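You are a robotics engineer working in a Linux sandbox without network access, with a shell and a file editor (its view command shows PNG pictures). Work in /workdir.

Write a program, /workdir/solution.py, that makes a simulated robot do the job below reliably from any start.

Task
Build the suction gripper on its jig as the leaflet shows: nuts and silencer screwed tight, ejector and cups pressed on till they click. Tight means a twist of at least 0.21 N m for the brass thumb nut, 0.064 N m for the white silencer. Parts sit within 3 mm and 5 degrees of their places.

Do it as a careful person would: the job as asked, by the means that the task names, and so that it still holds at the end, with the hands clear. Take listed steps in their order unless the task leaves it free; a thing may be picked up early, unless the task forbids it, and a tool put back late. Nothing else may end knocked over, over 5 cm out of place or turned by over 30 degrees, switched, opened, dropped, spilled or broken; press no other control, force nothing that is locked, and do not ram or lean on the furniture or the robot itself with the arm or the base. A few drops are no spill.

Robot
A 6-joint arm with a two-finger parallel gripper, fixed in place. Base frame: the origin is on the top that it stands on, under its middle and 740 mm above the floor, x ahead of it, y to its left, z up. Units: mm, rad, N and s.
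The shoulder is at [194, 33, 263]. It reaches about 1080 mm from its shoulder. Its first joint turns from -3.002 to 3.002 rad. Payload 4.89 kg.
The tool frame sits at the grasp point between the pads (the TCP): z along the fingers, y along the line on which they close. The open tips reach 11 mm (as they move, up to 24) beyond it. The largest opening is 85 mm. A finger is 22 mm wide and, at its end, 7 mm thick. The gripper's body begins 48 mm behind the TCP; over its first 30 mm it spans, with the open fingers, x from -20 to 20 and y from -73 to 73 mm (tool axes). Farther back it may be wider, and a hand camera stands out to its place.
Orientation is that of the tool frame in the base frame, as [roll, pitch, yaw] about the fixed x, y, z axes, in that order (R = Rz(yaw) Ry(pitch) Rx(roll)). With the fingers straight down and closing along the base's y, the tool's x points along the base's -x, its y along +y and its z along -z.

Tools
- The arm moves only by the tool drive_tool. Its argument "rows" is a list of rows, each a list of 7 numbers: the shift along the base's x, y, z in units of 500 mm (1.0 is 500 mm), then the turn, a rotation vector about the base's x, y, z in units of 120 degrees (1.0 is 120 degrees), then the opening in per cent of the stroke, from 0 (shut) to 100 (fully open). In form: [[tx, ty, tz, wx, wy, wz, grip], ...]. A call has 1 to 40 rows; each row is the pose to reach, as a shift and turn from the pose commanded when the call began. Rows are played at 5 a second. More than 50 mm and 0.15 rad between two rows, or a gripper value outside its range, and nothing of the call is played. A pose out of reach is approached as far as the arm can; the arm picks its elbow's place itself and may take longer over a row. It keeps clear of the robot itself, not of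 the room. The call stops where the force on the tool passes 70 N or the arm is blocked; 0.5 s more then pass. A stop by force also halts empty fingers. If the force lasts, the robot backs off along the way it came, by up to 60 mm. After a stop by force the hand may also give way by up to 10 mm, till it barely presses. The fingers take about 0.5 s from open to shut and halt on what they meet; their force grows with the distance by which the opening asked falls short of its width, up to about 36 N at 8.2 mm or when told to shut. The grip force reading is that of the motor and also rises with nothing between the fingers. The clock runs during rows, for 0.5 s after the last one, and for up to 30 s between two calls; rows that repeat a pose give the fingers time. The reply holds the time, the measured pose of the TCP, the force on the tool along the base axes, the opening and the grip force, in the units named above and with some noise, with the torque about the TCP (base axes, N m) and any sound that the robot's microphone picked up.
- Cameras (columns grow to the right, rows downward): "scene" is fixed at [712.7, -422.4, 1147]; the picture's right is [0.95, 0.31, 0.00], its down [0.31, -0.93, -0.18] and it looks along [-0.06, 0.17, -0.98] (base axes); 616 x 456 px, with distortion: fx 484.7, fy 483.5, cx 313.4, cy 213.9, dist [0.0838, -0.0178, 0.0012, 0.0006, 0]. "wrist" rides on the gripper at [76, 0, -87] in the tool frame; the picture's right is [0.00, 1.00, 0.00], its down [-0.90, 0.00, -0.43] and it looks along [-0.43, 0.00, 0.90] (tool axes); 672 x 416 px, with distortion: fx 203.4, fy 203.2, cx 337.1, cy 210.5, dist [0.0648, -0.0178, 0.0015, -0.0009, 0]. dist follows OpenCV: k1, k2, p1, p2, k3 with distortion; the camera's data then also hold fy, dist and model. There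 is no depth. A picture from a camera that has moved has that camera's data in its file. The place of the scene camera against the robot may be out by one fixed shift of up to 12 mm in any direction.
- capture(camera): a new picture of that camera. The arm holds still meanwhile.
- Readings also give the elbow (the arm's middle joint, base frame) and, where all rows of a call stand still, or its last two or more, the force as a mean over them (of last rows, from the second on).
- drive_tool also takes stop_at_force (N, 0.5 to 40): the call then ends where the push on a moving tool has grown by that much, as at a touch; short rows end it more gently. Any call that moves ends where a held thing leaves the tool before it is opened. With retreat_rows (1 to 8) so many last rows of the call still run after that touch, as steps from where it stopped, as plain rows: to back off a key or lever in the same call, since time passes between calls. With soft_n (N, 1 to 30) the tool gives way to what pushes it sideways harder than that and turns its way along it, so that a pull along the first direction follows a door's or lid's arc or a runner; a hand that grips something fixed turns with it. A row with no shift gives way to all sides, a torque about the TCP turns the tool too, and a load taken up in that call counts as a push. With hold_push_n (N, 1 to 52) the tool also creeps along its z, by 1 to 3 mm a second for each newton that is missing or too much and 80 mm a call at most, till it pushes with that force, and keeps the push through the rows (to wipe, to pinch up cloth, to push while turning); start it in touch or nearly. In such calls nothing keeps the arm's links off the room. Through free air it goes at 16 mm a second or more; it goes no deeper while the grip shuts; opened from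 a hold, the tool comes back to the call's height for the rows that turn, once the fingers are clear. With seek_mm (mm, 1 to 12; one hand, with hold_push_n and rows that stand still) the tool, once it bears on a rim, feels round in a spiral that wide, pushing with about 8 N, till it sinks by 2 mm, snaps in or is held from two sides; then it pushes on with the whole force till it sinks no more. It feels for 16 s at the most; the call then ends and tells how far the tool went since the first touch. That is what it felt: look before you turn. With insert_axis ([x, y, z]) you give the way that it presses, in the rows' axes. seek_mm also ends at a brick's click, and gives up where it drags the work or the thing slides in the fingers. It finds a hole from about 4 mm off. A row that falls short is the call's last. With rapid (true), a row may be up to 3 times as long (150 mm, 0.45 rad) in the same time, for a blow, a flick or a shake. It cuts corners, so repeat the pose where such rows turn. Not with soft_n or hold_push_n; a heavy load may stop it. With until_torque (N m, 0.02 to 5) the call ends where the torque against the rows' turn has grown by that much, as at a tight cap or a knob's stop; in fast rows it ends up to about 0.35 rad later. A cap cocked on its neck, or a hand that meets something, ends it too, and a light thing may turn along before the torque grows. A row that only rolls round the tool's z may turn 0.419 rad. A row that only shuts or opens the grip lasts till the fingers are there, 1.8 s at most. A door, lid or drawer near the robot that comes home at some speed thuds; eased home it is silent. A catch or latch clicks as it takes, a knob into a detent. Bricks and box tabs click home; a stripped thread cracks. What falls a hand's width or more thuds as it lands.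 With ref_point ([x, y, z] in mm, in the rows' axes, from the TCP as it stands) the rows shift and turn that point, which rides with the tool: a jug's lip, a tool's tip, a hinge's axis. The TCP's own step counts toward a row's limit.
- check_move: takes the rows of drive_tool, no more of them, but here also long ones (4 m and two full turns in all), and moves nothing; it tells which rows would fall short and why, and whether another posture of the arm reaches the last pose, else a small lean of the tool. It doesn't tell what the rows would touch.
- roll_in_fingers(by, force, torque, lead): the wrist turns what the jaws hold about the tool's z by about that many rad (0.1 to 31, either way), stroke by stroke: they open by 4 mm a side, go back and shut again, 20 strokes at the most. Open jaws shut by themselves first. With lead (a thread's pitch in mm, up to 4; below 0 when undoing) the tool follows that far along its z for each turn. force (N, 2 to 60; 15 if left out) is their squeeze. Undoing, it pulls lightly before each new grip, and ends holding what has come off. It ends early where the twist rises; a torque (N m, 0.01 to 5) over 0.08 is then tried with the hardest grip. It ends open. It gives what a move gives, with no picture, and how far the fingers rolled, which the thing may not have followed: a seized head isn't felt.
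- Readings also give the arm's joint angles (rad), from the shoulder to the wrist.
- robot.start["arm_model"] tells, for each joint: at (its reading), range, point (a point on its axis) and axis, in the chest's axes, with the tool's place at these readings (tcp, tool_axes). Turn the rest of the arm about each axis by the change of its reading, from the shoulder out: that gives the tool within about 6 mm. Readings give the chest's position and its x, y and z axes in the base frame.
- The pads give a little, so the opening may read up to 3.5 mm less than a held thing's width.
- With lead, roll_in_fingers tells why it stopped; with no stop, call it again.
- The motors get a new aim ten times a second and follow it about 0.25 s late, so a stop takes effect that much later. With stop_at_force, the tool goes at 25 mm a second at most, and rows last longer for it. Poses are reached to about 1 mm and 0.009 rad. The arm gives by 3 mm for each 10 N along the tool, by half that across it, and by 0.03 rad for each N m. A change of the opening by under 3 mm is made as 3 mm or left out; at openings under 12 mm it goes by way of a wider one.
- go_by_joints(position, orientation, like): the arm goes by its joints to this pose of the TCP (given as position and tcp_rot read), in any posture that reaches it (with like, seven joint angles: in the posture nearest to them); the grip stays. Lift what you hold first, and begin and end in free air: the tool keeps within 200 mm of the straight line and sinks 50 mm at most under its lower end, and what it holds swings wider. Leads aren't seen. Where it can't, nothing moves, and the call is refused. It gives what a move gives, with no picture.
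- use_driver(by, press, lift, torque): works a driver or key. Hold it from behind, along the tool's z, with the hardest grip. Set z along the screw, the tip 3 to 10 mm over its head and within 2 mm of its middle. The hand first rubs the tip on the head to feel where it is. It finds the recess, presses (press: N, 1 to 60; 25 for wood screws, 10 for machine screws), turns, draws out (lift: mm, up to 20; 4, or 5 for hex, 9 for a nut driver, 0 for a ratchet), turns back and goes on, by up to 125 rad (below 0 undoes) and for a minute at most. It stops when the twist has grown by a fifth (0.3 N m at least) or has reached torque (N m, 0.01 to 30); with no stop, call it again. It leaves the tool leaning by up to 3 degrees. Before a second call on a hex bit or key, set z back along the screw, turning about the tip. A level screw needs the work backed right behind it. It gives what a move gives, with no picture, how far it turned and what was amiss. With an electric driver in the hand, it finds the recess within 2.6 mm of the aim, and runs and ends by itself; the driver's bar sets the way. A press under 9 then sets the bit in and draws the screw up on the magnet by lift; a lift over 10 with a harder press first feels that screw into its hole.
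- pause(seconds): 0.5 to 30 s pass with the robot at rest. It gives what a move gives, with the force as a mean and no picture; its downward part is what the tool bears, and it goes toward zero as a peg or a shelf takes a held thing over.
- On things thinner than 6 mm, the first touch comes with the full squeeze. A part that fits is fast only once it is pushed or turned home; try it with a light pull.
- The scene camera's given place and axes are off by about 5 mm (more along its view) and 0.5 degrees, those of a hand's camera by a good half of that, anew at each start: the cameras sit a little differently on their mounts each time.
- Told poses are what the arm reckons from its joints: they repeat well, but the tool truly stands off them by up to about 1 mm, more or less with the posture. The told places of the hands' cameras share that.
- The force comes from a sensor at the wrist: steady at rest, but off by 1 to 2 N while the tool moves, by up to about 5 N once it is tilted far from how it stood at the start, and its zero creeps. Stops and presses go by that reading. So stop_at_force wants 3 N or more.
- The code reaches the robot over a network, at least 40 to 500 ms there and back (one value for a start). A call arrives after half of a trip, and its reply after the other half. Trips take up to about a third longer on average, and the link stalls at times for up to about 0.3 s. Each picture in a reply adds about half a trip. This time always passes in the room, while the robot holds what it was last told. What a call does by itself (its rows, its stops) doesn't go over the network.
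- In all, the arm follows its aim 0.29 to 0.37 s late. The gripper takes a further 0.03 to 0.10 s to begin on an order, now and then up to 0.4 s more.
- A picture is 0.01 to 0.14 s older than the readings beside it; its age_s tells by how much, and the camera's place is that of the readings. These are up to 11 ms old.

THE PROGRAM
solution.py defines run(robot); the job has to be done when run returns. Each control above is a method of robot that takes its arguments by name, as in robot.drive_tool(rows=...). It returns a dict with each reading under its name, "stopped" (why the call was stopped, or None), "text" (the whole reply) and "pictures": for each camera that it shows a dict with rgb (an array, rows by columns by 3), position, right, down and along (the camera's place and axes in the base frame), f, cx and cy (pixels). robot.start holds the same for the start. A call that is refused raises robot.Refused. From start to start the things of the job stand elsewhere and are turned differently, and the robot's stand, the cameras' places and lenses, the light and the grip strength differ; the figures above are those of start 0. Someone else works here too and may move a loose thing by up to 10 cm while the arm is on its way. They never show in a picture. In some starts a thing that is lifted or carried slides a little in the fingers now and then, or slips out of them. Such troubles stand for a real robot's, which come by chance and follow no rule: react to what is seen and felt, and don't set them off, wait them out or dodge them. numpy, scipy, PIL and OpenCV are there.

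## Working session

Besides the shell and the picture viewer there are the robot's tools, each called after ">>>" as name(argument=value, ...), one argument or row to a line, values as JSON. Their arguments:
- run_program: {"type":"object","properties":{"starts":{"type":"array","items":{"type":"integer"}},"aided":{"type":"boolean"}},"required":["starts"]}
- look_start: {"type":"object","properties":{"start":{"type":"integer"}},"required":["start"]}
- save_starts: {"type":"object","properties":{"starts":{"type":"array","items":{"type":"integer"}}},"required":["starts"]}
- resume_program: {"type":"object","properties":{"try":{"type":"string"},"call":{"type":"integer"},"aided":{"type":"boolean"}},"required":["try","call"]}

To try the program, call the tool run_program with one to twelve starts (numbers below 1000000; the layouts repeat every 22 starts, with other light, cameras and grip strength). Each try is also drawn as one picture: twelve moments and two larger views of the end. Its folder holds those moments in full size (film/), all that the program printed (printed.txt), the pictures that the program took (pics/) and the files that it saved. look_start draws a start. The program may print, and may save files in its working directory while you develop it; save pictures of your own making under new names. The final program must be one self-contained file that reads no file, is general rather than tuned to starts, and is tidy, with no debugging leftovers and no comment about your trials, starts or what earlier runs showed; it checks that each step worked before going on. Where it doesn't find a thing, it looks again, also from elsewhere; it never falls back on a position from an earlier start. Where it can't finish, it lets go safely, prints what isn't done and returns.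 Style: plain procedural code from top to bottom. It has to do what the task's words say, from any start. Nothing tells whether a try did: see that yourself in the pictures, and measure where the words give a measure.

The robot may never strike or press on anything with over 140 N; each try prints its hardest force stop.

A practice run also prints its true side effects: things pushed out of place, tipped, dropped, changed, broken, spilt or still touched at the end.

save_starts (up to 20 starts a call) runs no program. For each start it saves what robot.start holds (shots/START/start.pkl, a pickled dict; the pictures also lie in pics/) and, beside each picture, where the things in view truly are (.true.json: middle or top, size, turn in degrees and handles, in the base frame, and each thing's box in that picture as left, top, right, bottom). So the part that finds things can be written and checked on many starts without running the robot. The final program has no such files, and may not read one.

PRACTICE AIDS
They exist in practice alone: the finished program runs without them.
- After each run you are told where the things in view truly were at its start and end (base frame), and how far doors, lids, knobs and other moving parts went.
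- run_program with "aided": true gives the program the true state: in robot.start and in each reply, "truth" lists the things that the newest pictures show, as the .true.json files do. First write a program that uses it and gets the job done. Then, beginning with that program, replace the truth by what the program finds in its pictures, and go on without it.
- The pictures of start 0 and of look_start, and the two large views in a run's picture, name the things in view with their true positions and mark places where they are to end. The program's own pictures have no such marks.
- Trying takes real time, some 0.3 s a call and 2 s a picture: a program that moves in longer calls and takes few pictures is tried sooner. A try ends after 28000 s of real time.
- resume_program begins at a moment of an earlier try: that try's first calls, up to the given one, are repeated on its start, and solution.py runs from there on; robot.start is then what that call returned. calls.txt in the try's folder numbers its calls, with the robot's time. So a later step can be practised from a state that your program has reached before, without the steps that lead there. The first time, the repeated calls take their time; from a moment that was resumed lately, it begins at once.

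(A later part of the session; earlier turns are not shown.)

```bash
cd /workdir && cat src/a_shapes.py src/b_arm.py
```

```text
"""Builds the suction gripper on its jig.

Lengths are in mm and poses are 4x4 matrices. Every part is found by fitting the edges of its shape to
the hand camera's pictures, picked with a grip that is checked against the room, measured again in the
fingers, and then set, pressed or screwed into its place.
"""
import re
from functools import lru_cache
from heapq import heapify, heappop, heappush
from itertools import product, takewhile

import cv2
import numpy as np
from scipy.optimize import least_squares
from scipy.spatial.transform import Rotation

UP = np.array([0.0, 0.0, 1.0])
W = {}  # all that is known about the robot and the bench in this run


# ---------------------------------------------------------------- geometry

def unit(v):
    return np.asarray(v, float) / (np.linalg.norm(v, axis=-1, keepdims=True) + 1e-12)


def turn(vector):
    return Rotation.from_rotvec(vector).as_matrix()


def turn_of(matrix):
    return Rotation.from_matrix(matrix).as_rotvec()


def frame(origin=(0, 0, 0), axes=None):
    pose = np.eye(4)
    pose[:3, 3] = origin
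    if axes is not None:
        pose[:3, :3] = axes
    return pose


def flat(x, y, z=0.0, yaw=0.0):
    return frame((x, y, z), turn(yaw * UP))


def inverse(pose):
    return frame(-pose[:3, :3].T @ pose[:3, 3], pose[:3, :3].T)


def apply(pose, points):
    return np.asarray(points, float) @ pose[:3, :3].T + pose[:3, 3]


def shifted(pose, by):
    return frame(pose[:3, 3] + by, pose[:3, :3])


def turned(pose, vector, pivot):
    spin = turn(vector)
    return frame(pivot + spin @ (pose[:3, 3] - pivot), spin @ pose[:3, :3])


def yaw_of(pose):
    return np.arctan2(pose[1, 0], pose[0, 0])


def tilt_of(pose):
    return angle_between(pose[:3, 2], UP)


def heading(yaw):
    return np.array([np.cos(yaw), np.sin(yaw), 0.0])


def angle_between(a, b):
    return float(np.arccos(np.clip(unit(a) @ unit(b), -1, 1)))


def swing(a, b):
    """The shortest turn that takes direction a to direction b."""
    axis = np.cross(a, b)
    if np.linalg.norm(axis) < 1e-9:
        axis = np.cross(a, [0.6, 0.8, 0.0])
    return unit(axis) * angle_between(a, b)


def tool_axes(yaw, lean=0.0):
    """Fingers down, the camera's side toward yaw; a positive lean points the fingers to that side."""
    x = np.cos(lean) * heading(yaw) + np.sin(lean) * UP
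    z = np.sin(lean) * heading(yaw) - np.cos(lean) * UP
    return np.stack([x, np.cross(z, x), z], 1)


# ---------------------------------------------------------------- shapes

def shape(boxes=(), rounds=(), holes=(), lines=(), step=1.0):
    """Boxes are (x, y, low, high, half x, half y), upright cylinders (x, y, low, high, radius).

    Holes (x, y, z, radius) and lines (from, to) only add edges.
    """
    boxes, rounds = np.array(boxes, float).reshape(-1, 6), np.array(rounds, float).reshape(-1, 5)
    lines, circles = list(lines), list(holes)
    for x, y, low, high, hx, hy in boxes:
        corners = [(x - hx, y - hy), (x + hx, y - hy), (x + hx, y + hy), (x - hx, y + hy)]
        for a, b in zip(corners, corners[1:] + corners[:1]):
            lines += [((*a, low), (*b, low)), ((*a, high), (*b, high)), ((*a, low), (*a, high))]
    for x, y, low, high, r in rounds:
        circles += [(x, y, low, r), (x, y, high, r)] if high - low > 1 else [(x, y, (low + high) / 2, r)]
    points, tangents = [np.zeros((0, 3))], [np.zeros((0, 3))]
    for a, b in np.array(lines, float):
        count = max(1, int(np.linalg.norm(b - a) / step))
        points.append(a + (b - a) * ((np.arange(count) + 0.5) / count)[:, None])
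        tangents.append(np.tile(unit(b - a), (count, 1)))
    for x, y, z, r in circles:
        t = np.linspace(0, 2 * np.pi, max(8, int(2 * np.pi * r / step)), endpoint=False)
        points.append(np.stack([x + r * np.cos(t), y + r * np.sin(t), z + 0 * t], 1))
        tangents.append(np.stack([-np.sin(t), np.cos(t), 0 * t], 1))
    low = np.concatenate([np.c_[boxes[:, :2] - boxes[:, 4:], boxes[:, 2]], np.c_[rounds[:, :2] - rounds[:, 4:], rounds[:, 2]]])
    high = np.concatenate([np.c_[boxes[:, :2] + boxes[:, 4:], boxes[:, 3]], np.c_[rounds[:, :2] + rounds[:, 4:], rounds[:, 3]]])
    return {'boxes': boxes, 'rounds': rounds, 'points': np.concatenate(points), 'tangents': np.concatenate(tangents),
            'step': step, 'middle': (low.min(0) + high.max(0)) / 2, 'half': (high.max(0) - low.min(0)) / 2}


BOTH = (-1, 1)
JIG = shape(boxes=[(0, 0, 0, 10, 125, 105)] + [(78 * s, 0, 10, 40, 34, 20) for s in BOTH],
            rounds=[(0, 0, 10, 40, 31.5)] + [(56 * s, 0, 40, 50, 4) for s in BOTH]
            + [(95 * s, 80 * t, 10, 56, 11) for s in BOTH for t in BOTH]
            + [(55 * s, 88 * t, 10, 13, 5) for s in BOTH for t in BOTH])
BOARD = shape(boxes=[(0, 0, 0, 8, 135, 110)],
              rounds=[(x, y, 8, 16, 3) for x in (-105, -35, 35, 105) for y in (0, 70)] + [(35, -70, 8, 16, 9.5)])
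GRIPPER = shape(boxes=[(0, 0, 40, 108, 34, 22)] + [(95 * s, 0, 40, 86, 25, 100) for s in BOTH],
                rounds=[(95 * s, 80 * t, 70, 125, 20) for s in BOTH for t in BOTH], step=2.0)  # the room it takes once built
STAND = shape(boxes=[(0, -30, 0, 100, 143, 178)], rounds=[(60, 0, 100, 330, 76), (-95, -160, 100, 900, 54)], step=20.0)
LEAFLET = shape(boxes=[(0, 2, 0, 303, 210, 2)])  # its frame stands on the lower edge of the face and leans with it
LEAFLET_ROOM = shape(boxes=[(0, 25, 0, 300, 213, 27)], step=20.0)
LEAFLET_FOOT = shape(boxes=[(0, 100, 0, 12, 210, 100)], step=10.0)
LEAFLET_LEAN = frame((0, 0, 2), turn((-0.525, 0, 0)))
SHAPES = {
    'spine': shape(boxes=[(0, 0, 0, 16, 120, 22)] + [(x * s, 0, 16, 21, 2.6, 22) for x in (76.4, 113.6) for s in BOTH],
                   rounds=[(95 * s, 0, 16, 39, 4) for s in BOTH] + [(21 * s, 0, 16, 26, 4) for s in BOTH],
                   holes=[(56 * s, 0, 16, 4.5) for s in BOTH]),
    'rail': shape(boxes=[(0, 0, 0, 14, 100, 15)],
                  rounds=[(80 * s, 0, 14, 35, 4.9) for s in BOTH] + [(80 * s, 0, 35, 45.5, 3.9) for s in BOTH],
                  holes=[(0, 0, 14, 4.7)]),
    'ejector': shape(boxes=[(0, 0, 0, 26, 34, 15)], holes=[(0, 0, 26, 5), (-21, 0, 0, 4.3), (21, 0, 0, 4.3)]),
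    'nut': shape(rounds=[(0, 0, 0, 5, 9), (0, 0, 5, 16, 14.8)], holes=[(0, 0, 16, 4.2), (0, 0, 0, 4.2)]),
    'silencer': shape(rounds=[(0, 0, 0, 8, 4.6), (0, 0, 8, 32.3, 11), (0, 0, 33.7, 34.2, 9.3)]),
    'sleeve': shape(rounds=[(0, 0, 0, 22, 10.5)], holes=[(0, 0, 22, 5.5), (0, 0, 0, 5.5)]),
    'cup': shape(rounds=[(0, 0, 0, 15, 8.7), (0, 0, 15, 15.5, 16.2), (0, 0, 23.5, 24, 16.2), (0, 0, 32.7, 33.2, 20)],
                 holes=[(0, 0, 0, 4)]),
}
ROUND, LONG = ('nut', 'silencer', 'sleeve', 'cup'), ('spine', 'rail')
COUNTS = {'spine': 1, 'rail': 2, 'nut': 2, 'ejector': 1, 'silencer': 1, 'sleeve': 4, 'cup': 4}


def tip_reach(opening):
    """How far the finger tips stand out beyond the tool's point at this opening."""
    return np.sqrt(57.15 ** 2 - (opening / 2 - 6) ** 2) - 32.8


@lru_cache(maxsize=None)
def hand_shape(opening, with_camera=True):
    tip, pad = tip_reach(opening), opening / 2
    boxes = [(0, 0, -80, -48, 20, 40)] + with_camera * [(80, 0, -118, -90, 18, 14), (50, 0, -126, -104, 20, 7)]
    for s in BOTH:
        outer = max(pad + 31, 66)
        boxes += [(0, s * (pad + 3.7), tip - 38, tip, 11, 3.7), (0, s * (pad + 10), tip - 46, tip - 5.5, 8, 3.5),
                  (0, s * (pad + 15), tip - 58, tip - 43, 17, 16), (0, s * (outer + 8) / 2, -98, tip - 58, 19.5, (outer - 8) / 2)]
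    return shape(boxes, [(0, 0, -200, -78, 38)], step=5.0)


def distance(form, points):
    """The signed distance of points, given in the shape's own frame, from the shape."""
    p = points[..., None, :]
    best = np.full(points.shape[:-1], 1e6)
    for rows in (form['boxes'], form['rounds']):
        if len(rows):
            side = p[..., :2] - rows[:, :2]
            side = np.abs(side) - rows[:, 4:] if rows.shape[1] == 6 else np.linalg.norm(side, axis=-1, keepdims=True) - rows[:, 4:]
            out = np.concatenate([side, np.maximum(rows[:, 2] - p[..., 2], p[..., 2] - rows[:, 3])[..., None]], -1)
            best = np.minimum(best, (np.linalg.norm(np.maximum(out, 0), axis=-1) + np.minimum(out.max(-1), 0)).min(-1))
    return best


def hidden(form, points, eye, grow=-0.2):
    """Whether the shape lies between each point and the eye, all in the shape's own frame."""
    p, d = points[:, None, :], (eye - points)[:, None, :] + 1e-7
    hit = np.zeros(len(points), bool)
    for rows in (form['boxes'], form['rounds']):
        if not len(rows):
            continue
        a, b = (rows[:, 2] - grow - p[..., 2]) / d[..., 2], (rows[:, 3] + grow - p[..., 2]) / d[..., 2]
        first, last = np.maximum(np.minimum(a, b), 0), np.minimum(np.maximum(a, b), 1)
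        side, size = p[..., :2] - rows[:, :2], rows[:, 4:] + grow
        if rows.shape[1] == 6:
            a, b = (-size - side) / d[..., :2], (size - side) / d[..., :2]
            enter, leave = np.minimum(a, b).max(-1), np.maximum(a, b).min(-1)
        else:
            dd = (d[..., :2] ** 2).sum(-1)
            near = -(side * d[..., :2]).sum(-1) / dd
            room = near ** 2 - ((side ** 2).sum(-1) - size[:, 0] ** 2) / dd
            half = np.sign(room) * np.sqrt(np.abs(room))
            enter, leave = near - half, near + half
        hit |= (np.maximum(first, enter) < np.minimum(last, leave)).any(1)
    return hit


def outline(form, eye, spacing):
    """Points and tangents of the edges that the eye sees, about one for each spacing, in the shape's frame."""
    points, tangents = [form['points']], [form['tangents']]
    for x, y, low, high, r in form['rounds']:
        side = np.array([eye[0] - x, eye[1] - y])
        far = np.linalg.norm(side)
        if far > 1.5 * r and high - low > 1:
            z = np.arange(low + 0.5, high, form['step'])
            for s in BOTH:
                rim = (x, y) + r * heading(np.arctan2(side[1], side[0]) + s * np.arccos(r / far))[:2]
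                points.append(np.c_[np.tile(rim, (len(z), 1)), z])
                tangents.append(np.tile(UP, (len(z), 1)))
    every = max(1, int(round(spacing / form['step'])))
    points, tangents = np.concatenate(points)[::every], np.concatenate(tangents)[::every]
    seen = ~hidden(form, points, eye)
    return points[seen], tangents[seen]


# ---------------------------------------------------------------- the arm

SHOULDER = np.array([60.0, 0.0, 263.0])  # where the first two axes cross
AHEAD = np.array([550.0, 0.0, 0.0])  # the middle of the arm's reach
UPPER, FORE, SIDESTEP, WRIST, HAND = 425.0, 392.0, 134.0, 100.0, 242.0
JOINT_LOW = np.array([-2.9, -0.5, 0.07, -1.1, 0.35, -3.0])
JOINT_HIGH = np.array([2.9, 1.9, 2.78, 4.7, 2.8, 3.0])


class Trouble(Exception):
    """A step did not work out."""


class NoRoom(Trouble):
    """The arm can't get to where a step needs it."""


class Missing(Trouble):
    """A thorough search has found nothing."""


def joints_for(pose):
    """The six joint angles for a pose of the tool, elbow up, or None where it is out of reach."""
    z = pose[:3, 2]
    wrist = pose[:3, 3] - HAND * z - SHOULDER
    out = np.hypot(wrist[0], wrist[1])
    if out < SIDESTEP + 5:
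        return None
    base = np.arctan2(wrist[1], wrist[0]) - np.arcsin(SIDESTEP / out)
    ahead, left = heading(base), heading(base + np.pi / 2)
    link = unit(np.cross(z, left))
    reach = wrist - WRIST * link - SIDESTEP * left
    bend = (reach @ reach - UPPER ** 2 - FORE ** 2) / (2 * UPPER * FORE)
    if abs(bend) > 1:
        return None
    elbow = np.arccos(bend)
    lift = np.arctan2(reach @ ahead, reach[2]) - np.arctan2(FORE * np.sin(elbow), UPPER + FORE * bend)
    return np.array([base, lift, elbow, lift + elbow - np.arctan2(-link[2], link @ ahead),
                     np.arccos(z @ left), np.arctan2(pose[:3, 1] @ link, -pose[:3, 0] @ link)])


def in_range(q):
    return q is not None and (q >= JOINT_LOW).all() and (q <= JOINT_HIGH).all()


def arm_at(q):
    """The tool's pose at these joint angles, and balls (centres, radii) that cover the arm."""
    ahead, left = heading(q[0]), heading(q[0] + np.pi / 2)
    elbow = SHOULDER + UPPER * (np.sin(q[1]) * ahead + np.cos(q[1]) * UP)
    wrist = elbow + FORE * (np.sin(q[1] + q[2]) * ahead + np.cos(q[1] + q[2]) * UP)
    dip = q[1] + q[2] - q[3]
    link = np.cos(dip) * ahead - np.sin(dip) * UP
    z = np.cos(q[4]) * left + np.sin(q[4]) * np.cross(left, link)
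    x = -np.cos(q[5]) * link + np.sin(q[5]) * np.cross(link, z)
    neck = wrist + SIDESTEP * left + WRIST * link
    rods = [(SHOULDER + 138 * left, elbow + 138 * left, 76, 16), (elbow + 7 * left, elbow + 150 * left, 70, 5),
            (elbow + 7 * left, wrist + 7 * left, 64, 14), (wrist - 15 * left, wrist + 134 * left, 58, 6),
            (neck - 115 * link, neck, 56, 5), (neck - 20 * z, neck + 60 * z, 52, 3)]
    centres = np.concatenate([np.linspace(a, b, count) for a, b, _, count in rods])
    radii = np.concatenate([np.full(count, r) for _, _, r, count in rods])
    return frame(neck + HAND * z, np.stack([x, np.cross(z, x), z], 1)), centres, radii


def fixtures():
    return [(form, W[name]) for name, form in (('jig', JIG), ('board', BOARD)) if name in W]


def scenery(but=None):
    """The jig, the board and the parts on the bench, as (shape, pose) pairs."""
    return fixtures() + [(SHAPES[t['kind']], t['pose']) for t in W['things'] if t is not but and t is not W['held']]


def room(but=None):
    leaflet = [(LEAFLET_ROOM, W['leaflet'] @ LEAFLET_LEAN), (LEAFLET_FOOT, W['leaflet'])] if 'leaflet' in W else []
    return scenery(but) + leaflet + [(STAND, np.eye(4))]


def gap(points, others, radii=0.0, enough=25.0):
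    """The least distance, up to enough, of balls at these points from the (shape, pose) pairs."""
    radii, best = np.broadcast_to(radii, len(points)), enough
    for form, pose in others:
        local = (points - pose[:3, 3]) @ pose[:3, :3]
        near = (np.abs(local - form['middle']) - form['half']).max(1) - radii < best
        if near.any():
            best = min(best, (distance(form, local[near]) - radii[near]).min())
    return best


def arm_gap(pose, others):
    """The room that the arm's links have at this pose of the tool; very little where it is out of reach."""
    q = joints_for(pose)
    if not in_range(q):
        return -1000.0
    _, centres, radii = arm_at(q)
    return min(gap(centres, [other for other in others if other[0] is not STAND], radii, 40.0),
               gap(centres[21:], [(STAND, np.eye(4))], 44.0, 40.0), (centres[:, 2] - radii).min())


def hand_points(opening):
    """Points on the hand and on what it holds, in the tool's frame."""
    points = hand_shape(opening)['points']
    if W['held'] is not None:
        points = np.concatenate([points, apply(W['in_hand'], SHAPES[W['held']['kind']]['points'][::4])])
    return points


def cheapest(options, extra, check=None):
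    """Of the (cost, choice) pairs, the choice with the least cost plus extra(choice) that passes the check, or None."""
    queue, refusals = [(cost, True, number) for number, (cost, _) in enumerate(options)], 0
    heapify(queue)
    while queue and queue[0][0] < np.inf and refusals < 90:
        cost, partial, number = heappop(queue)
        choice = options[number][1]
        if partial:
            heappush(queue, (cost + extra(choice), False, number))
        elif check is None or check(choice):
            return choice
        else:
            refusals += 1
    return None


# ---------------------------------------------------------------- moving

def note_reply(reply):
    W['reply'] = reply
    W['tool'] = frame(reply['position'], Rotation.from_euler('xyz', reply['tcp_rot']).as_matrix())
    W['opening'] = float(np.clip(reply['grip_width'], 0, 85))
    W['heard'] += str(reply.get('heard', ''))
    return reply


def holding():
    return W['opening'] > 8 and W['reply']['finger_force'] > 3


def rows_for(poses, opening):
    """The poses as shifts and turns from the pose last told. The turns grow on beyond half a turn."""
    rows, last = [], np.zeros(3)
    for pose in poses:
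        spin = turn_of(pose[:3, :3] @ W['aim'][:3, :3].T)
        last = min((spin, spin - 2 * np.pi * unit(spin)), key=lambda other: np.linalg.norm(other - last))
        rows.append([*(pose[:3, 3] - W['aim'][:3, 3]) / 500, *last / np.radians(120), np.clip(opening / 0.85, 0, 100)])
    return np.array(rows).tolist()


def falls_short(poses, opening):
    """Asks the robot which of these poses it would not get to, and gives how far each is from the end of the list."""
    rows = rows_for(poses, opening)[::-1 - len(poses) // 41][::-1]
    try:
        short = re.search(r'fall short: row ([\d, ]+)', W['robot'].check_move(rows=rows)['text'])
    except W['robot'].Refused:
        return []
    return [len(rows) - int(number) for number in re.findall(r'\d+', short[1])] if short else []


def drive(poses, **options):
    """Plays the poses as rows and tells why they were cut short, if they were. W['aim'] is the pose last told."""
    while poses:
        rows = list(takewhile(lambda row: np.linalg.norm(row[3:6]) < 1.24, rows_for(poses[:40], W['grip'])))
        last, poses = poses[len(rows) - 1], poses[len(rows):]
        reply = note_reply(W['robot'].drive_tool(rows=rows, **options))
        stopped = reply['stopped'] or ('out of reach' in reply['text'] and 'out of reach') or None
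        off = inverse(last) @ W['tool']
        astray = np.abs(off[:3, 3]).max() > 1.5 or np.abs(turn_of(off[:3, :3])).max() > 0.014
        W['aim'] = W['tool'] if stopped or (astray and np.linalg.norm(reply['force']) < 3) else last
        if W['held'] is not None and (not holding() or 'left the tool' in str(stopped)):
            raise Trouble(f"the {W['held']['kind']} has left the fingers")
        if stopped:
            return stopped
    return None


def straight(start, end, step=45.0):
    shift, spin = end[:3, 3] - start[:3, 3], turn_of(end[:3, :3] @ start[:3, :3].T)
    count = int(np.ceil(max(np.linalg.norm(shift) / step, np.linalg.norm(spin) / 0.13, 1)))
    return [frame(start[:3, 3] + shift * k / count, turn(spin * k / count) @ start[:3, :3]) for k in range(1, count + 1)]


def move(goal, step=45.0, **options):
    return drive(straight(W['aim'], goal, step), **options)


def lift(by, step=20.0, **options):
    return move(shifted(W['aim'], by * UP), step, **options)


def set_grip(opening):
    W['grip'] = opening
    if drive([W['aim']] * 3):
        drive([W['aim']] * 4)


def settle(goal):
    """Goes to a pose nearby and trims off what the motors' coarse steps leave."""
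    move(goal)
    for _ in range(3):
        off, spin = goal[:3, 3] - W['tool'][:3, 3], turn_of(goal[:3, :3] @ W['tool'][:3, :3].T)
        if np.linalg.norm(off[:2]) < 0.55 and abs(off[2]) < 1 and np.abs(spin).max() < 0.0065:
            break
        move(shifted(turned(W['aim'], 0.7 * spin, W['aim'][:3, 3]), 0.7 * off))


def swept(start, end):
    """Rows from one pose to another with all joints turning evenly."""
    a, b = joints_for(start), joints_for(end)
    fine = [arm_at(q)[0] for q in np.linspace(a, b, 3 + int(np.abs(b - a).max() / 0.015))]
    rows = [start]
    for last, pose in zip(fine, fine[1:]):
        step = inverse(rows[-1]) @ pose
        if np.linalg.norm(step[:3, 3]) > 47 or np.trace(step[:3, :3]) < 1 + 2 * np.cos(0.14):
            rows.append(last)
    return rows[1:] + [end]


def raised(pose, height, radius=0):
    """The pose lifted to that height and pushed out to that radius at least, or as near to this as the arm gets."""
    outward = (pose[:3, 3] - SHOULDER) * (1, 1, 0)
    high = shifted(pose, max(0, height - pose[2, 3]) * UP + max(0, radius - np.linalg.norm(outward)) * unit(outward))
    for by in (0, -15, 15, -30, 30, -60, 60, -100, 100, -150):
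        if in_range(joints_for(shifted(high, by * unit(outward)))):
            return shifted(high, by * unit(outward))
    return pose


def route(start, goal, opening):
    """Rows that lead clear of everything known: up, across and down, as low as that can be done."""
    points, others, best, chosen = hand_points(opening), room(), 1.0, None
    if joints_for(start) is None or joints_for(goal) is None:
        return straight(start, goal) if np.linalg.norm(start[:3, 3] - goal[:3, 3]) < 30 else None

    def space(pose):
        hand, reach = apply(pose, points), arm_gap(pose, others)
        return min(gap(hand, others, enough=12.0), hand[:, 2].min() - 38, 12.0 if reach == -1000 else reach + 4)

    ends = [(pose[:3, 3], 12 - space(pose)) for pose in (start, goal)]
    for radius, height in product((0, 400, 500), (0, 100, 130, 160, 200, 260, 330, 400)):
        a, b = raised(start, height, radius), raised(goal, height, radius)
        rows, least = straight(start, a) + swept(a, b) + straight(b, goal), 12.0
        for pose in (p for one, two in zip([start] + rows, rows) for p in straight(one, two, 25.0)):
            excused = max(0, *(lack - 0.15 * np.linalg.norm(pose[:3, 3] - end) for end, lack in ends))
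            least = min(least, space(pose) + excused)
            if least <= best + 1:
                break
        else:
            if start is W['aim'] and falls_short(rows, opening):
                chosen = chosen or rows
            else:
                best, chosen = least, rows
        if best >= 11:
            break
    return chosen


def within_reach(tool, opening):
    """Whether the robot is ready to come down to this pose from above. It judges by the fingers as they stand now."""
    if joints_for(W['aim']) is None:
        return True
    above = raised(tool, tool[2, 3] + 100)
    if min(falls_short(swept(W['aim'], above)[::-2][::-1] + straight(above, tool, 50.0), opening), default=9) > 1:
        return True
    if W['held'] is not None or W['grip'] < opening + 3:
        return False
    set_grip(opening)
    return within_reach(tool, opening)


def travel(goal, opening=None):
    """Takes the tool to a pose in free air; empty fingers go to the given opening on the way."""
    rows = route(W['aim'], goal, max(W['opening'], opening or 0))
    if rows is None:
        raise NoRoom('there is no clear way for the arm')
    if opening is not None and W['held'] is None:
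        W['grip'] = opening
    stopped = drive(rows)
    if stopped and np.linalg.norm(W['tool'][:3, 3] - goal[:3, 3]) > 4:
        raise (NoRoom if 'blocked' in stopped else Trouble)('the arm was stopped on its way: ' + stopped)
    if W['aim'] is not rows[-1]:
        move(goal)


def look():
    """A picture from the hand camera, once the arm is at rest. The force that it then reads counts as none."""
    drive([W['aim']])
    W['free'] = np.array(W['reply']['force'])
    return make_view(W['robot'].capture(camera='wrist')['pictures']['wrist'], W['tool'], W['opening'])


def look_at(point, distance, earlier=(), side=UP):
    """A picture of the point from about that far off, roughly from the given side but not as in the earlier views."""
    others, here, options = room(), joints_for(W['aim']), []
    for farther, lean, yaw in product((1, 1.35, 1.8), (0, -0.3, 0.3, -0.6, 0.6), np.arange(24) * np.pi / 12):
        axes = tool_axes(yaw, lean)
        sight = axes @ W['mount'][:3, 2]
        tool = frame(point - farther * distance * sight - axes @ W['mount'][:3, 3], axes)
        q = joints_for(tool)
        if in_range(q):
            alike = sum(max(0, 0.65 - angle_between(sight, point - camera(view)[:3, 3])) for view in earlier)
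            effort = np.abs(q - here) @ (1, 1, 1, 0.5, 0.5, 0.3) if here is not None else 0
            askew = max(0, angle_between(-sight, side) - 0.7)
            options.append((effort + 3 * abs(lean) + 8 * (alike + 2 * askew + farther - 1), tool))

    def hindrance(tool):
        eye, mark = (tool @ W['mount'])[:3, 3], np.r_[point[:2], max(point[2], 12)]
        blind = any(hidden(form, apply(inverse(pose), [mark]), apply(inverse(pose), eye))[0]
                    for form, pose in others if gap(mark[None], [(form, pose)]) > 8)
        clear = arm_gap(tool, others) > 12 and gap(apply(tool, hand_points(85)), others) > 15
        return 6 * blind if clear and route(W['aim'], tool, 85) else np.inf

    tool = cheapest(options, hindrance, lambda tool: within_reach(tool, 85))
    if tool is None:
        raise NoRoom('there is no place to look from')
    travel(tool, 85)
    return look()
```

```bash
cd /workdir && cat src/f_handle.py | head -330
```

```text
# ---------------------------------------------------------------- looking around

def look_around(place, distance, count, side=UP):
    views = []
    for _ in range(count):
        views.append(look_at(place, distance, views, side))
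    return views


def spot_jig(views):
    W['tone'] = np.log(np.median([view['image'] for view in views], (0, 1, 2)) + 10)
    W['jig'], score = find_jig(views)
    return score > 0.5


def find_bench():
    """Finds the jig, the leaflet and the board, and with the jig the true seat of the hand camera. Gives the views of the jig."""
    views = [make_view(W['robot'].capture(camera='scene')['pictures']['scene'])]
    travel(raised(W['aim'], 400), 85)
    if not spot_jig(views):
        views = look_around(AHEAD, 560, 3)
        if not spot_jig(views):
            raise Trouble('the jig is not to be seen')
    note_bench_tone(views)
    sighting = find_leaflet(views)
    high = look_at(W['jig'][:3, 3], 540)
    note_bench_tone([high])
    W['jig'], _ = search([high], jig_marks(13), W['jig'], (40, 40, 0.2), (10, 10, 0.07))
    W['board'], _ = find_board([high])
    W['leaflet'], _ = max(sighting, find_leaflet([high]), key=lambda found: found[1])
    if (inverse(W['jig']) @ W['board'])[0, 3] < 0:
        W['jig'] = W['jig'] @ flat(0, 0, 0, np.pi)
    fronts = leaflet_views()
    fit_leaflet(fronts)
    views = look_around(apply(W['jig'], (0, 0, 35)), 230, 3)
    if not calibrate([high] + views):
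        raise Trouble('the views of the jig do not agree')
    note_bench_tone(views)
    fit_leaflet(fronts)
    return views


def leaflet_views():
    face = W['leaflet'] @ LEAFLET_LEAN
    return look_around(apply(face, (0, 0, 160)), 400, 2, -face[:3, 1])


def fit_leaflet(views):
    """Measures where the leaflet stands, at its last known place or near it. Says whether the views show it."""
    near, score = search(views, leaflet_marks(), W['leaflet'], (135, 135, 0.4), (15, 15, 0.1))
    face, share = max((fit(LEAFLET, start @ LEAFLET_LEAN, views, LYING, spreads=spreads) for start in (W['leaflet'], near)
                       for spreads in (COARSE, (8, 6) + COARSE)), key=lambda found: found[1])
    W['leaflet'] = face @ inverse(LEAFLET_LEAN) if share > 0.35 else near if score > 0.5 else W['leaflet']
    return share > 0.35


def survey(distance, views=(), astray=None):
    """Looks over the whole bench for the board and the loose parts."""
    views, step = list(views), 0.8 * distance
    for row, y in enumerate(np.arange(-140, 141, 0.7 * distance)):
        for x in np.arange(-290, 560, step)[::1 - 2 * (row % 2)]:
            try:
                views.append(look_at(apply(W['jig'], (x, y, 0)), distance))
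            except NoRoom:
                continue
    board, _ = find_board(views)
    W['board'], _ = max((fit(BOARD, board @ flat(0, 0, 0, yaw), views, LYING) for yaw in (0, np.pi)), key=lambda found: found[1])
    scan(views, W['jig'] @ flat(50, 0), (620, 330), astray)
    known = W['spots'] + [middle_of(t) for t in loose() if t['score'] > 0.4]
    footprints = fixtures() + [(LEAFLET_FOOT, W['leaflet']), (STAND, np.eye(4))]
    known += [point for form, pose in footprints for point in apply(pose, form['points'][form['points'][:, 2] < 1])]
    hull = cv2.convexHull(np.float32(known)[:, :2].copy())
    grid = apply(W['jig'], [(x, y, 0) for x in range(-450, 600, 30) for y in range(-300, 301, 30)])
    W['spots'] = [spot for spot in grid if cv2.pointPolygonTest(hull, spot[:2], True) > -1]


def doubt(thing):
    """Grows with each try that has failed at the part's place."""
    return 0.08 * sum(np.linalg.norm(miss[:3, 3] - middle_of(thing)) < 45 for miss in W['misses'])


def inspect(thing):
    """Looks closely at a part. Gives it as it truly lies, or None, after a wider look, if it is not there."""
    place, astray = middle_of(thing), thing['kind'] if thing['high'] else None
    views = look_around(place, 190, 1)
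    for least in (0.4, 0.3, 0.18 + min(0.15, doubt(thing))):
        views.append(look_at(place, 190, views))
        forget(thing)
        found = [t for t in scan(views, flat(*place[:2]), (70, 70), astray)
                 if t['kind'] == thing['kind'] and np.linalg.norm(middle_of(t) - place) < 60]
        if not found:
            break
        thing = min(found, key=lambda t: np.linalg.norm(middle_of(t) - place) / t['score'] ** 2)
        if thing['score'] > least:
            return thing
    forget(thing)
    scan(look_around(place, 300, 2), flat(*place[:2]), (170, 170), astray)
    return None


def locate(kind):
    """A loose part of this kind, freshly seen from near by."""
    for distance in (None, 330, 240):
        if distance:
            survey(distance, astray=kind)
        for _ in range(3):
            thing = loose(kind) and inspect(max(loose(kind), key=lambda t: t['score'] - doubt(t)))
            if thing:
                return thing
    raise Missing(f'no loose {kind} is to be found')


def colour_at(kind, pose, view, others):
    view['sight'] = clear_sight(view, others, apply(pose, body_points(kind))[:, 2].mean())
    return colour_match(kind, pose, [view])[0]


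# ---------------------------------------------------------------- picking up and setting down

def well_held(kind, width):
    """Whether the fingers stand as far apart as the part is wide. A cup gives, so they may stand closer on it."""
    return holding() and (0.45 * width if kind == 'cup' else width - 7) < W['opening'] < width + 3


def grasp(thing, tool, width, opening):
    kind, others = thing['kind'], scenery(thing)
    W['misses'].append(tool)
    travel(shifted(tool, HOVER * UP), opening)
    view = look()
    freedom = STANDING if kind in ROUND and abs(thing['pose'][2, 2]) > 0.93 else LYING
    pose, share = fit(SHAPES[kind], thing['pose'], [view], freedom, others)
    if share < 0.25 or colour_at(kind, pose, view, others) < 0.1 or np.linalg.norm(pose[:3, 3] - thing['pose'][:3, 3]) > 6:
        raise Trouble(f'the {kind} is not where it was')
    tool, thing['pose'] = pose @ inverse(thing['pose']) @ tool, pose
    settle(shifted(tool, 20 * UP))
    lift(-20, 5, stop_at_force=6)
    if W['tool'][2, 3] > tool[2, 3] + 3:
        raise Trouble(f'the fingers met something above the {kind}')
    set_grip(0)
    if not well_held(kind, width):
        raise Trouble(f'the fingers did not close on the {kind}')
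    W.update(held=thing, handled=thing, in_hand=squared(kind, inverse(W['tool']) @ pose), width=width)


def pick(thing, tool, width, opening):
    """Takes the part and lifts it: straight up, or slantwise from under the edge of the robot's stand."""
    grasp(thing, tool, width, opening)
    sheltered = clearance(thing['kind'], thing['pose'], [(STAND, np.eye(4))]) < 6
    move(shifted(W['aim'], HOVER * UP + 20 * sheltered * unit((middle_of(thing) - SHOULDER) * (1, 1, 0))), 20)
    W['misses'].pop()


def measure_in_hand(view):
    """Sees how the part sits in the fingers: much as it was gripped, slid along them, or slid and swivelled a long way."""
    kind, tool, gripped, fits = W['held']['kind'], W['tool'], W['tool'] @ W['in_hand'], []
    cases = [(0, 0, (1, 0.05, 0.002), FINE), (0.06, 0, (0.05, 8, 0.002), COARSE)]
    cases += [(0.2 if angle else 0.13, angle, (8, 8, 0.3), (6, 5) + COARSE) for angle in ([0] if kind in ROUND else 0.18 * np.arange(-2, 3))]
    for penalty, angle, (x, z, swivel), spreads in cases:
        start = turned(gripped, angle * tool[:3, 1], apply(tool, (0, 0, tip_reach(W['width']) - 5)))
        pose, share = fit(SHAPES[kind], start, [view], (x, 0.1, z, 0.002, swivel, 0.002), spreads=spreads, axes=tool[:3, :3])
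        change = inverse(gripped) @ pose
        slight = swivel > 0.1 and np.linalg.norm(change[:3, 3]) < 5 and tilt_of(change) < 0.1
        fits.append((share - penalty - 0.12 * slight, pose))
    W['in_hand'] = inverse(tool) @ max(fits, key=lambda found: found[0])[1]


def ease_off():
    """Lifts until the tool presses no harder than it did in free air."""
    for _ in range(5):
        push = W['reply']['force'][2] - W['free'][2]
        if push < 2.5:
            break
        lift(0.28 * push)


def let_go():
    thing, W['held'] = W['held'], None
    thing['pose'] = W['tool'] @ W['in_hand']
    set_grip(W['width'] + 10)


def set_aside():
    """Sets the held part down on a free spot of the bench or, for want of one, back where it was."""
    thing, kind = W['held'], W['held']['kind']
    spot = free_rest(thing, shifted(W['aim'], -HOVER * UP), W['in_hand'], W['width'])
    rest = thing['pose'] if spot is None else spot
    travel(shifted(rest @ inverse(W['in_hand']), HOVER * UP))
    measure_in_hand(look())
    tool = rest @ inverse(W['in_hand'])
    settle(shifted(tool, HOVER * UP))
    lift(8 - HOVER, 5, stop_at_force=5) or lift(-14, 1.5, stop_at_force=3.5)
    if spot is not None and W['tool'][2, 3] > tool[2, 3] + 6 and 'baulked' not in thing:
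        W['spots'], thing['baulked'] = [place for place in W['spots'] if np.linalg.norm(place[:2] - rest[:2, 3]) > 70], True
        raise Trouble(f'something lies where the {kind} was to go')
    ease_off()
    let_go()
    W['handled'], thing['high'] = None, thing['high'] and spot is None
    back = W['aim'] @ frame(-40 * abs(W['aim'][2, 1]) * UP)  # a finger that lies under the part is drawn out first
    drive(straight(W['aim'], back, 10.0) + straight(back, shifted(back, HOVER * UP), 20.0))


def grip_to_move(thing):
    """A grip by which the part can be set down on a free spot, or None."""
    grip = best_grip(thing, final=False)
    if grip and free_rest(thing, grip[0], squared(thing['kind'], inverse(grip[0]) @ thing['pose']), grip[1]) is None:
        W['misses'].append(grip[0])
        return None
    return grip


def drag(thing):
    """Draws a part that the fingers can't get around toward open space, with their tips pressed on its top."""
    ends = best_drag(thing)
    if ends is None:
        raise NoRoom(f"there is no room to move the {thing['kind']}")
    W['misses'].append(ends[0])
    over, shift = shifted(ends[0], 6 * UP), (ends[1] - ends[0])[:3, 3]
    set_grip(0)
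    travel(over @ frame(-HOVER * UP))
    if not move(over, 5, stop_at_force=5) and lift(-12, 1.5, stop_at_force=4):
        lift(-2)
        move(shifted(W['aim'], shift), 3, stop_at_force=12)
        thing['pose'] = shifted(thing['pose'], (W['tool'] - over)[:3, 3] * (1, 1, 0))
    over = shifted(W['aim'], max(0, over[2, 3] - W['aim'][2, 3]) * UP)
    outside = over @ frame(-HOVER * UP)
    drive([over] * 2 + straight(over, outside, 10.0) + straight(outside, shifted(outside, HOVER * UP), 20.0))


def hindering_neighbour(thing):
    """The nearest loose part that can be moved, where it is only such parts that keep the hand from this one."""
    apart = [(clearance(thing['kind'], thing['pose'], [(SHAPES[t['kind']], t['pose'])]), t) for t in loose() if t is not thing]
    near, things = [t for space, t in sorted(apart, key=lambda pair: pair[0]) if space < 60 and t['score'] > 0.3], W['things']
    W['things'] = [t for t in things if not any(t is other for other in near)]
    try:
        freed = near and grip_to_move(thing)
    finally:
        W['things'] = things
    return next((t for t in near if freed and grip_to_move(t)), None)


def move_aside(thing):
    """Sets the part down in the open. Where the hand has no room for that, it moves a neighbour or drags the part instead."""
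    grip = grip_to_move(thing)
    if grip is None:
        W['misses'].append(thing['pose'])
        neighbour = hindering_neighbour(thing)
        if neighbour is None:
            return drag(thing)
        thing = inspect(neighbour)
        grip = thing and grip_to_move(thing)
    if not grip:
        raise NoRoom('there is no room to move a neighbouring part')
    pick(thing, *grip)
    set_aside()


# ---------------------------------------------------------------- the leaflet

def leaflet_hold(path):
    """The tool's pose on the leaflet's top edge, in the leaflet's frame, that the arm can follow the path with, or None."""
    others = scenery() + [(STAND, np.eye(4))]

    def hindrance(hold):
        gaps = [arm_gap(pose @ hold @ frame(-back * UP), others + [(LEAFLET_ROOM, pose @ LEAFLET_LEAN)]) for pose in path for back in (0, 70)]
        return 0 if min(gaps) > 10 else np.inf

    holds = [LEAFLET_LEAN @ frame((x, 2, 296), turn(np.pi * heading(yaw))) for x in (0, -30, 30) for yaw in (0, np.pi / 2)]
    return cheapest([(abs(hold[0, 3]) / 10 + wrist_cost(path[0] @ hold), hold) for hold in holds], hindrance)


def carry_leaflet(goal):
    """Takes the leaflet by its top edge and stands it at the goal."""
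    if not fit_leaflet(leaflet_views()):
        raise Trouble('the leaflet is not where it was')
    start = W['leaflet']
    path = [shifted(pose, 8 * UP) for pose in [start] + straight(start, goal, 20.0)]
    hold = leaflet_hold(path)
    if hold is None:
        raise Trouble('the leaflet is out of reach')
    travel(start @ hold @ frame(-70 * UP), 50)
    try:
        if move(start @ hold, 10, stop_at_force=5):
            raise Trouble('the fingers met the leaflet too early')
        W['free'] = np.array(W['reply']['force'])
        set_grip(0)
        if not drive([pose @ hold for pose in path]):
            move(shifted(goal @ hold, -3 * UP), 1.5, stop_at_force=4)
            ease_off()
        W['leaflet'] = flat(*(W['tool'] @ inverse(hold))[:2, 3], 0, yaw_of(W['tool'] @ inverse(hold)))
    finally:
        set_grip(50)
        move(W['aim'] @ frame(-70 * UP), 20)
    if not fit_leaflet(leaflet_views()):
        raise Trouble('the leaflet did not come along')
    return np.linalg.norm(W['leaflet'][:2, 3] - goal[:2, 3]) < 15


def leaflet_in_way():
    """Whether the arm would meet the leaflet over a corner of the jig or over one of the parts."""
    corners = [(apply(W['jig'], (95 * s, 80 * t, 70)), 4) for s, t in product(BOTH, BOTH)]
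    for place, needed in corners + [(middle_of(t), -15) for t in loose() if t['score'] > 0.3]:
        inward = np.arctan2(*(SHOULDER - place)[1::-1])
        tools = [frame(place + 20 * UP, tool_axes(inward, lean)) for lean in sorted(np.arange(-4, 5) * 0.2, key=abs)]
        tools = [tool for tool in tools if in_range(joints_for(tool))]
        if tools and arm_gap(tools[0], [(LEAFLET_ROOM, W['leaflet'] @ LEAFLET_LEAN)]) < needed:
            return True
    return False


def make_room():
    """Moves the leaflet along the bench, away from the arm, as far as the bench is bare. Says whether it had anywhere to go."""
    home, along = W['leaflet'], W['jig'][:3, 0]
    view = look_at(apply(home, (380, 90, 0)), 380)
    sight, by = clear_sight(view, room()), 0
    while by < 320:
        strip = apply(home, [(210, y, 0) for y in range(0, 200, 8)]) + (by + 30) * along
        pixels = project(view, strip)[None]
        taken = sample(sight, pixels) * in_picture(view, pixels) * (1 - sample(layers(view)['bench'], pixels))
        if taken.sum() > 4 or gap(strip + 5 * UP, scenery()) < 10 or leaflet_hold([home, shifted(home, (by + 30) * along)]) is None:
            break
        by += 10
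    if by >= 40:
        W['leaflet_home'] = home
        until_done(carry_leaflet, shifted(home, by * along))
    return by >= 40


# ---------------------------------------------------------------- fitting the parts

FITS = {  # the height above its place at which a part meets the rim, and how far it then sinks freely
```

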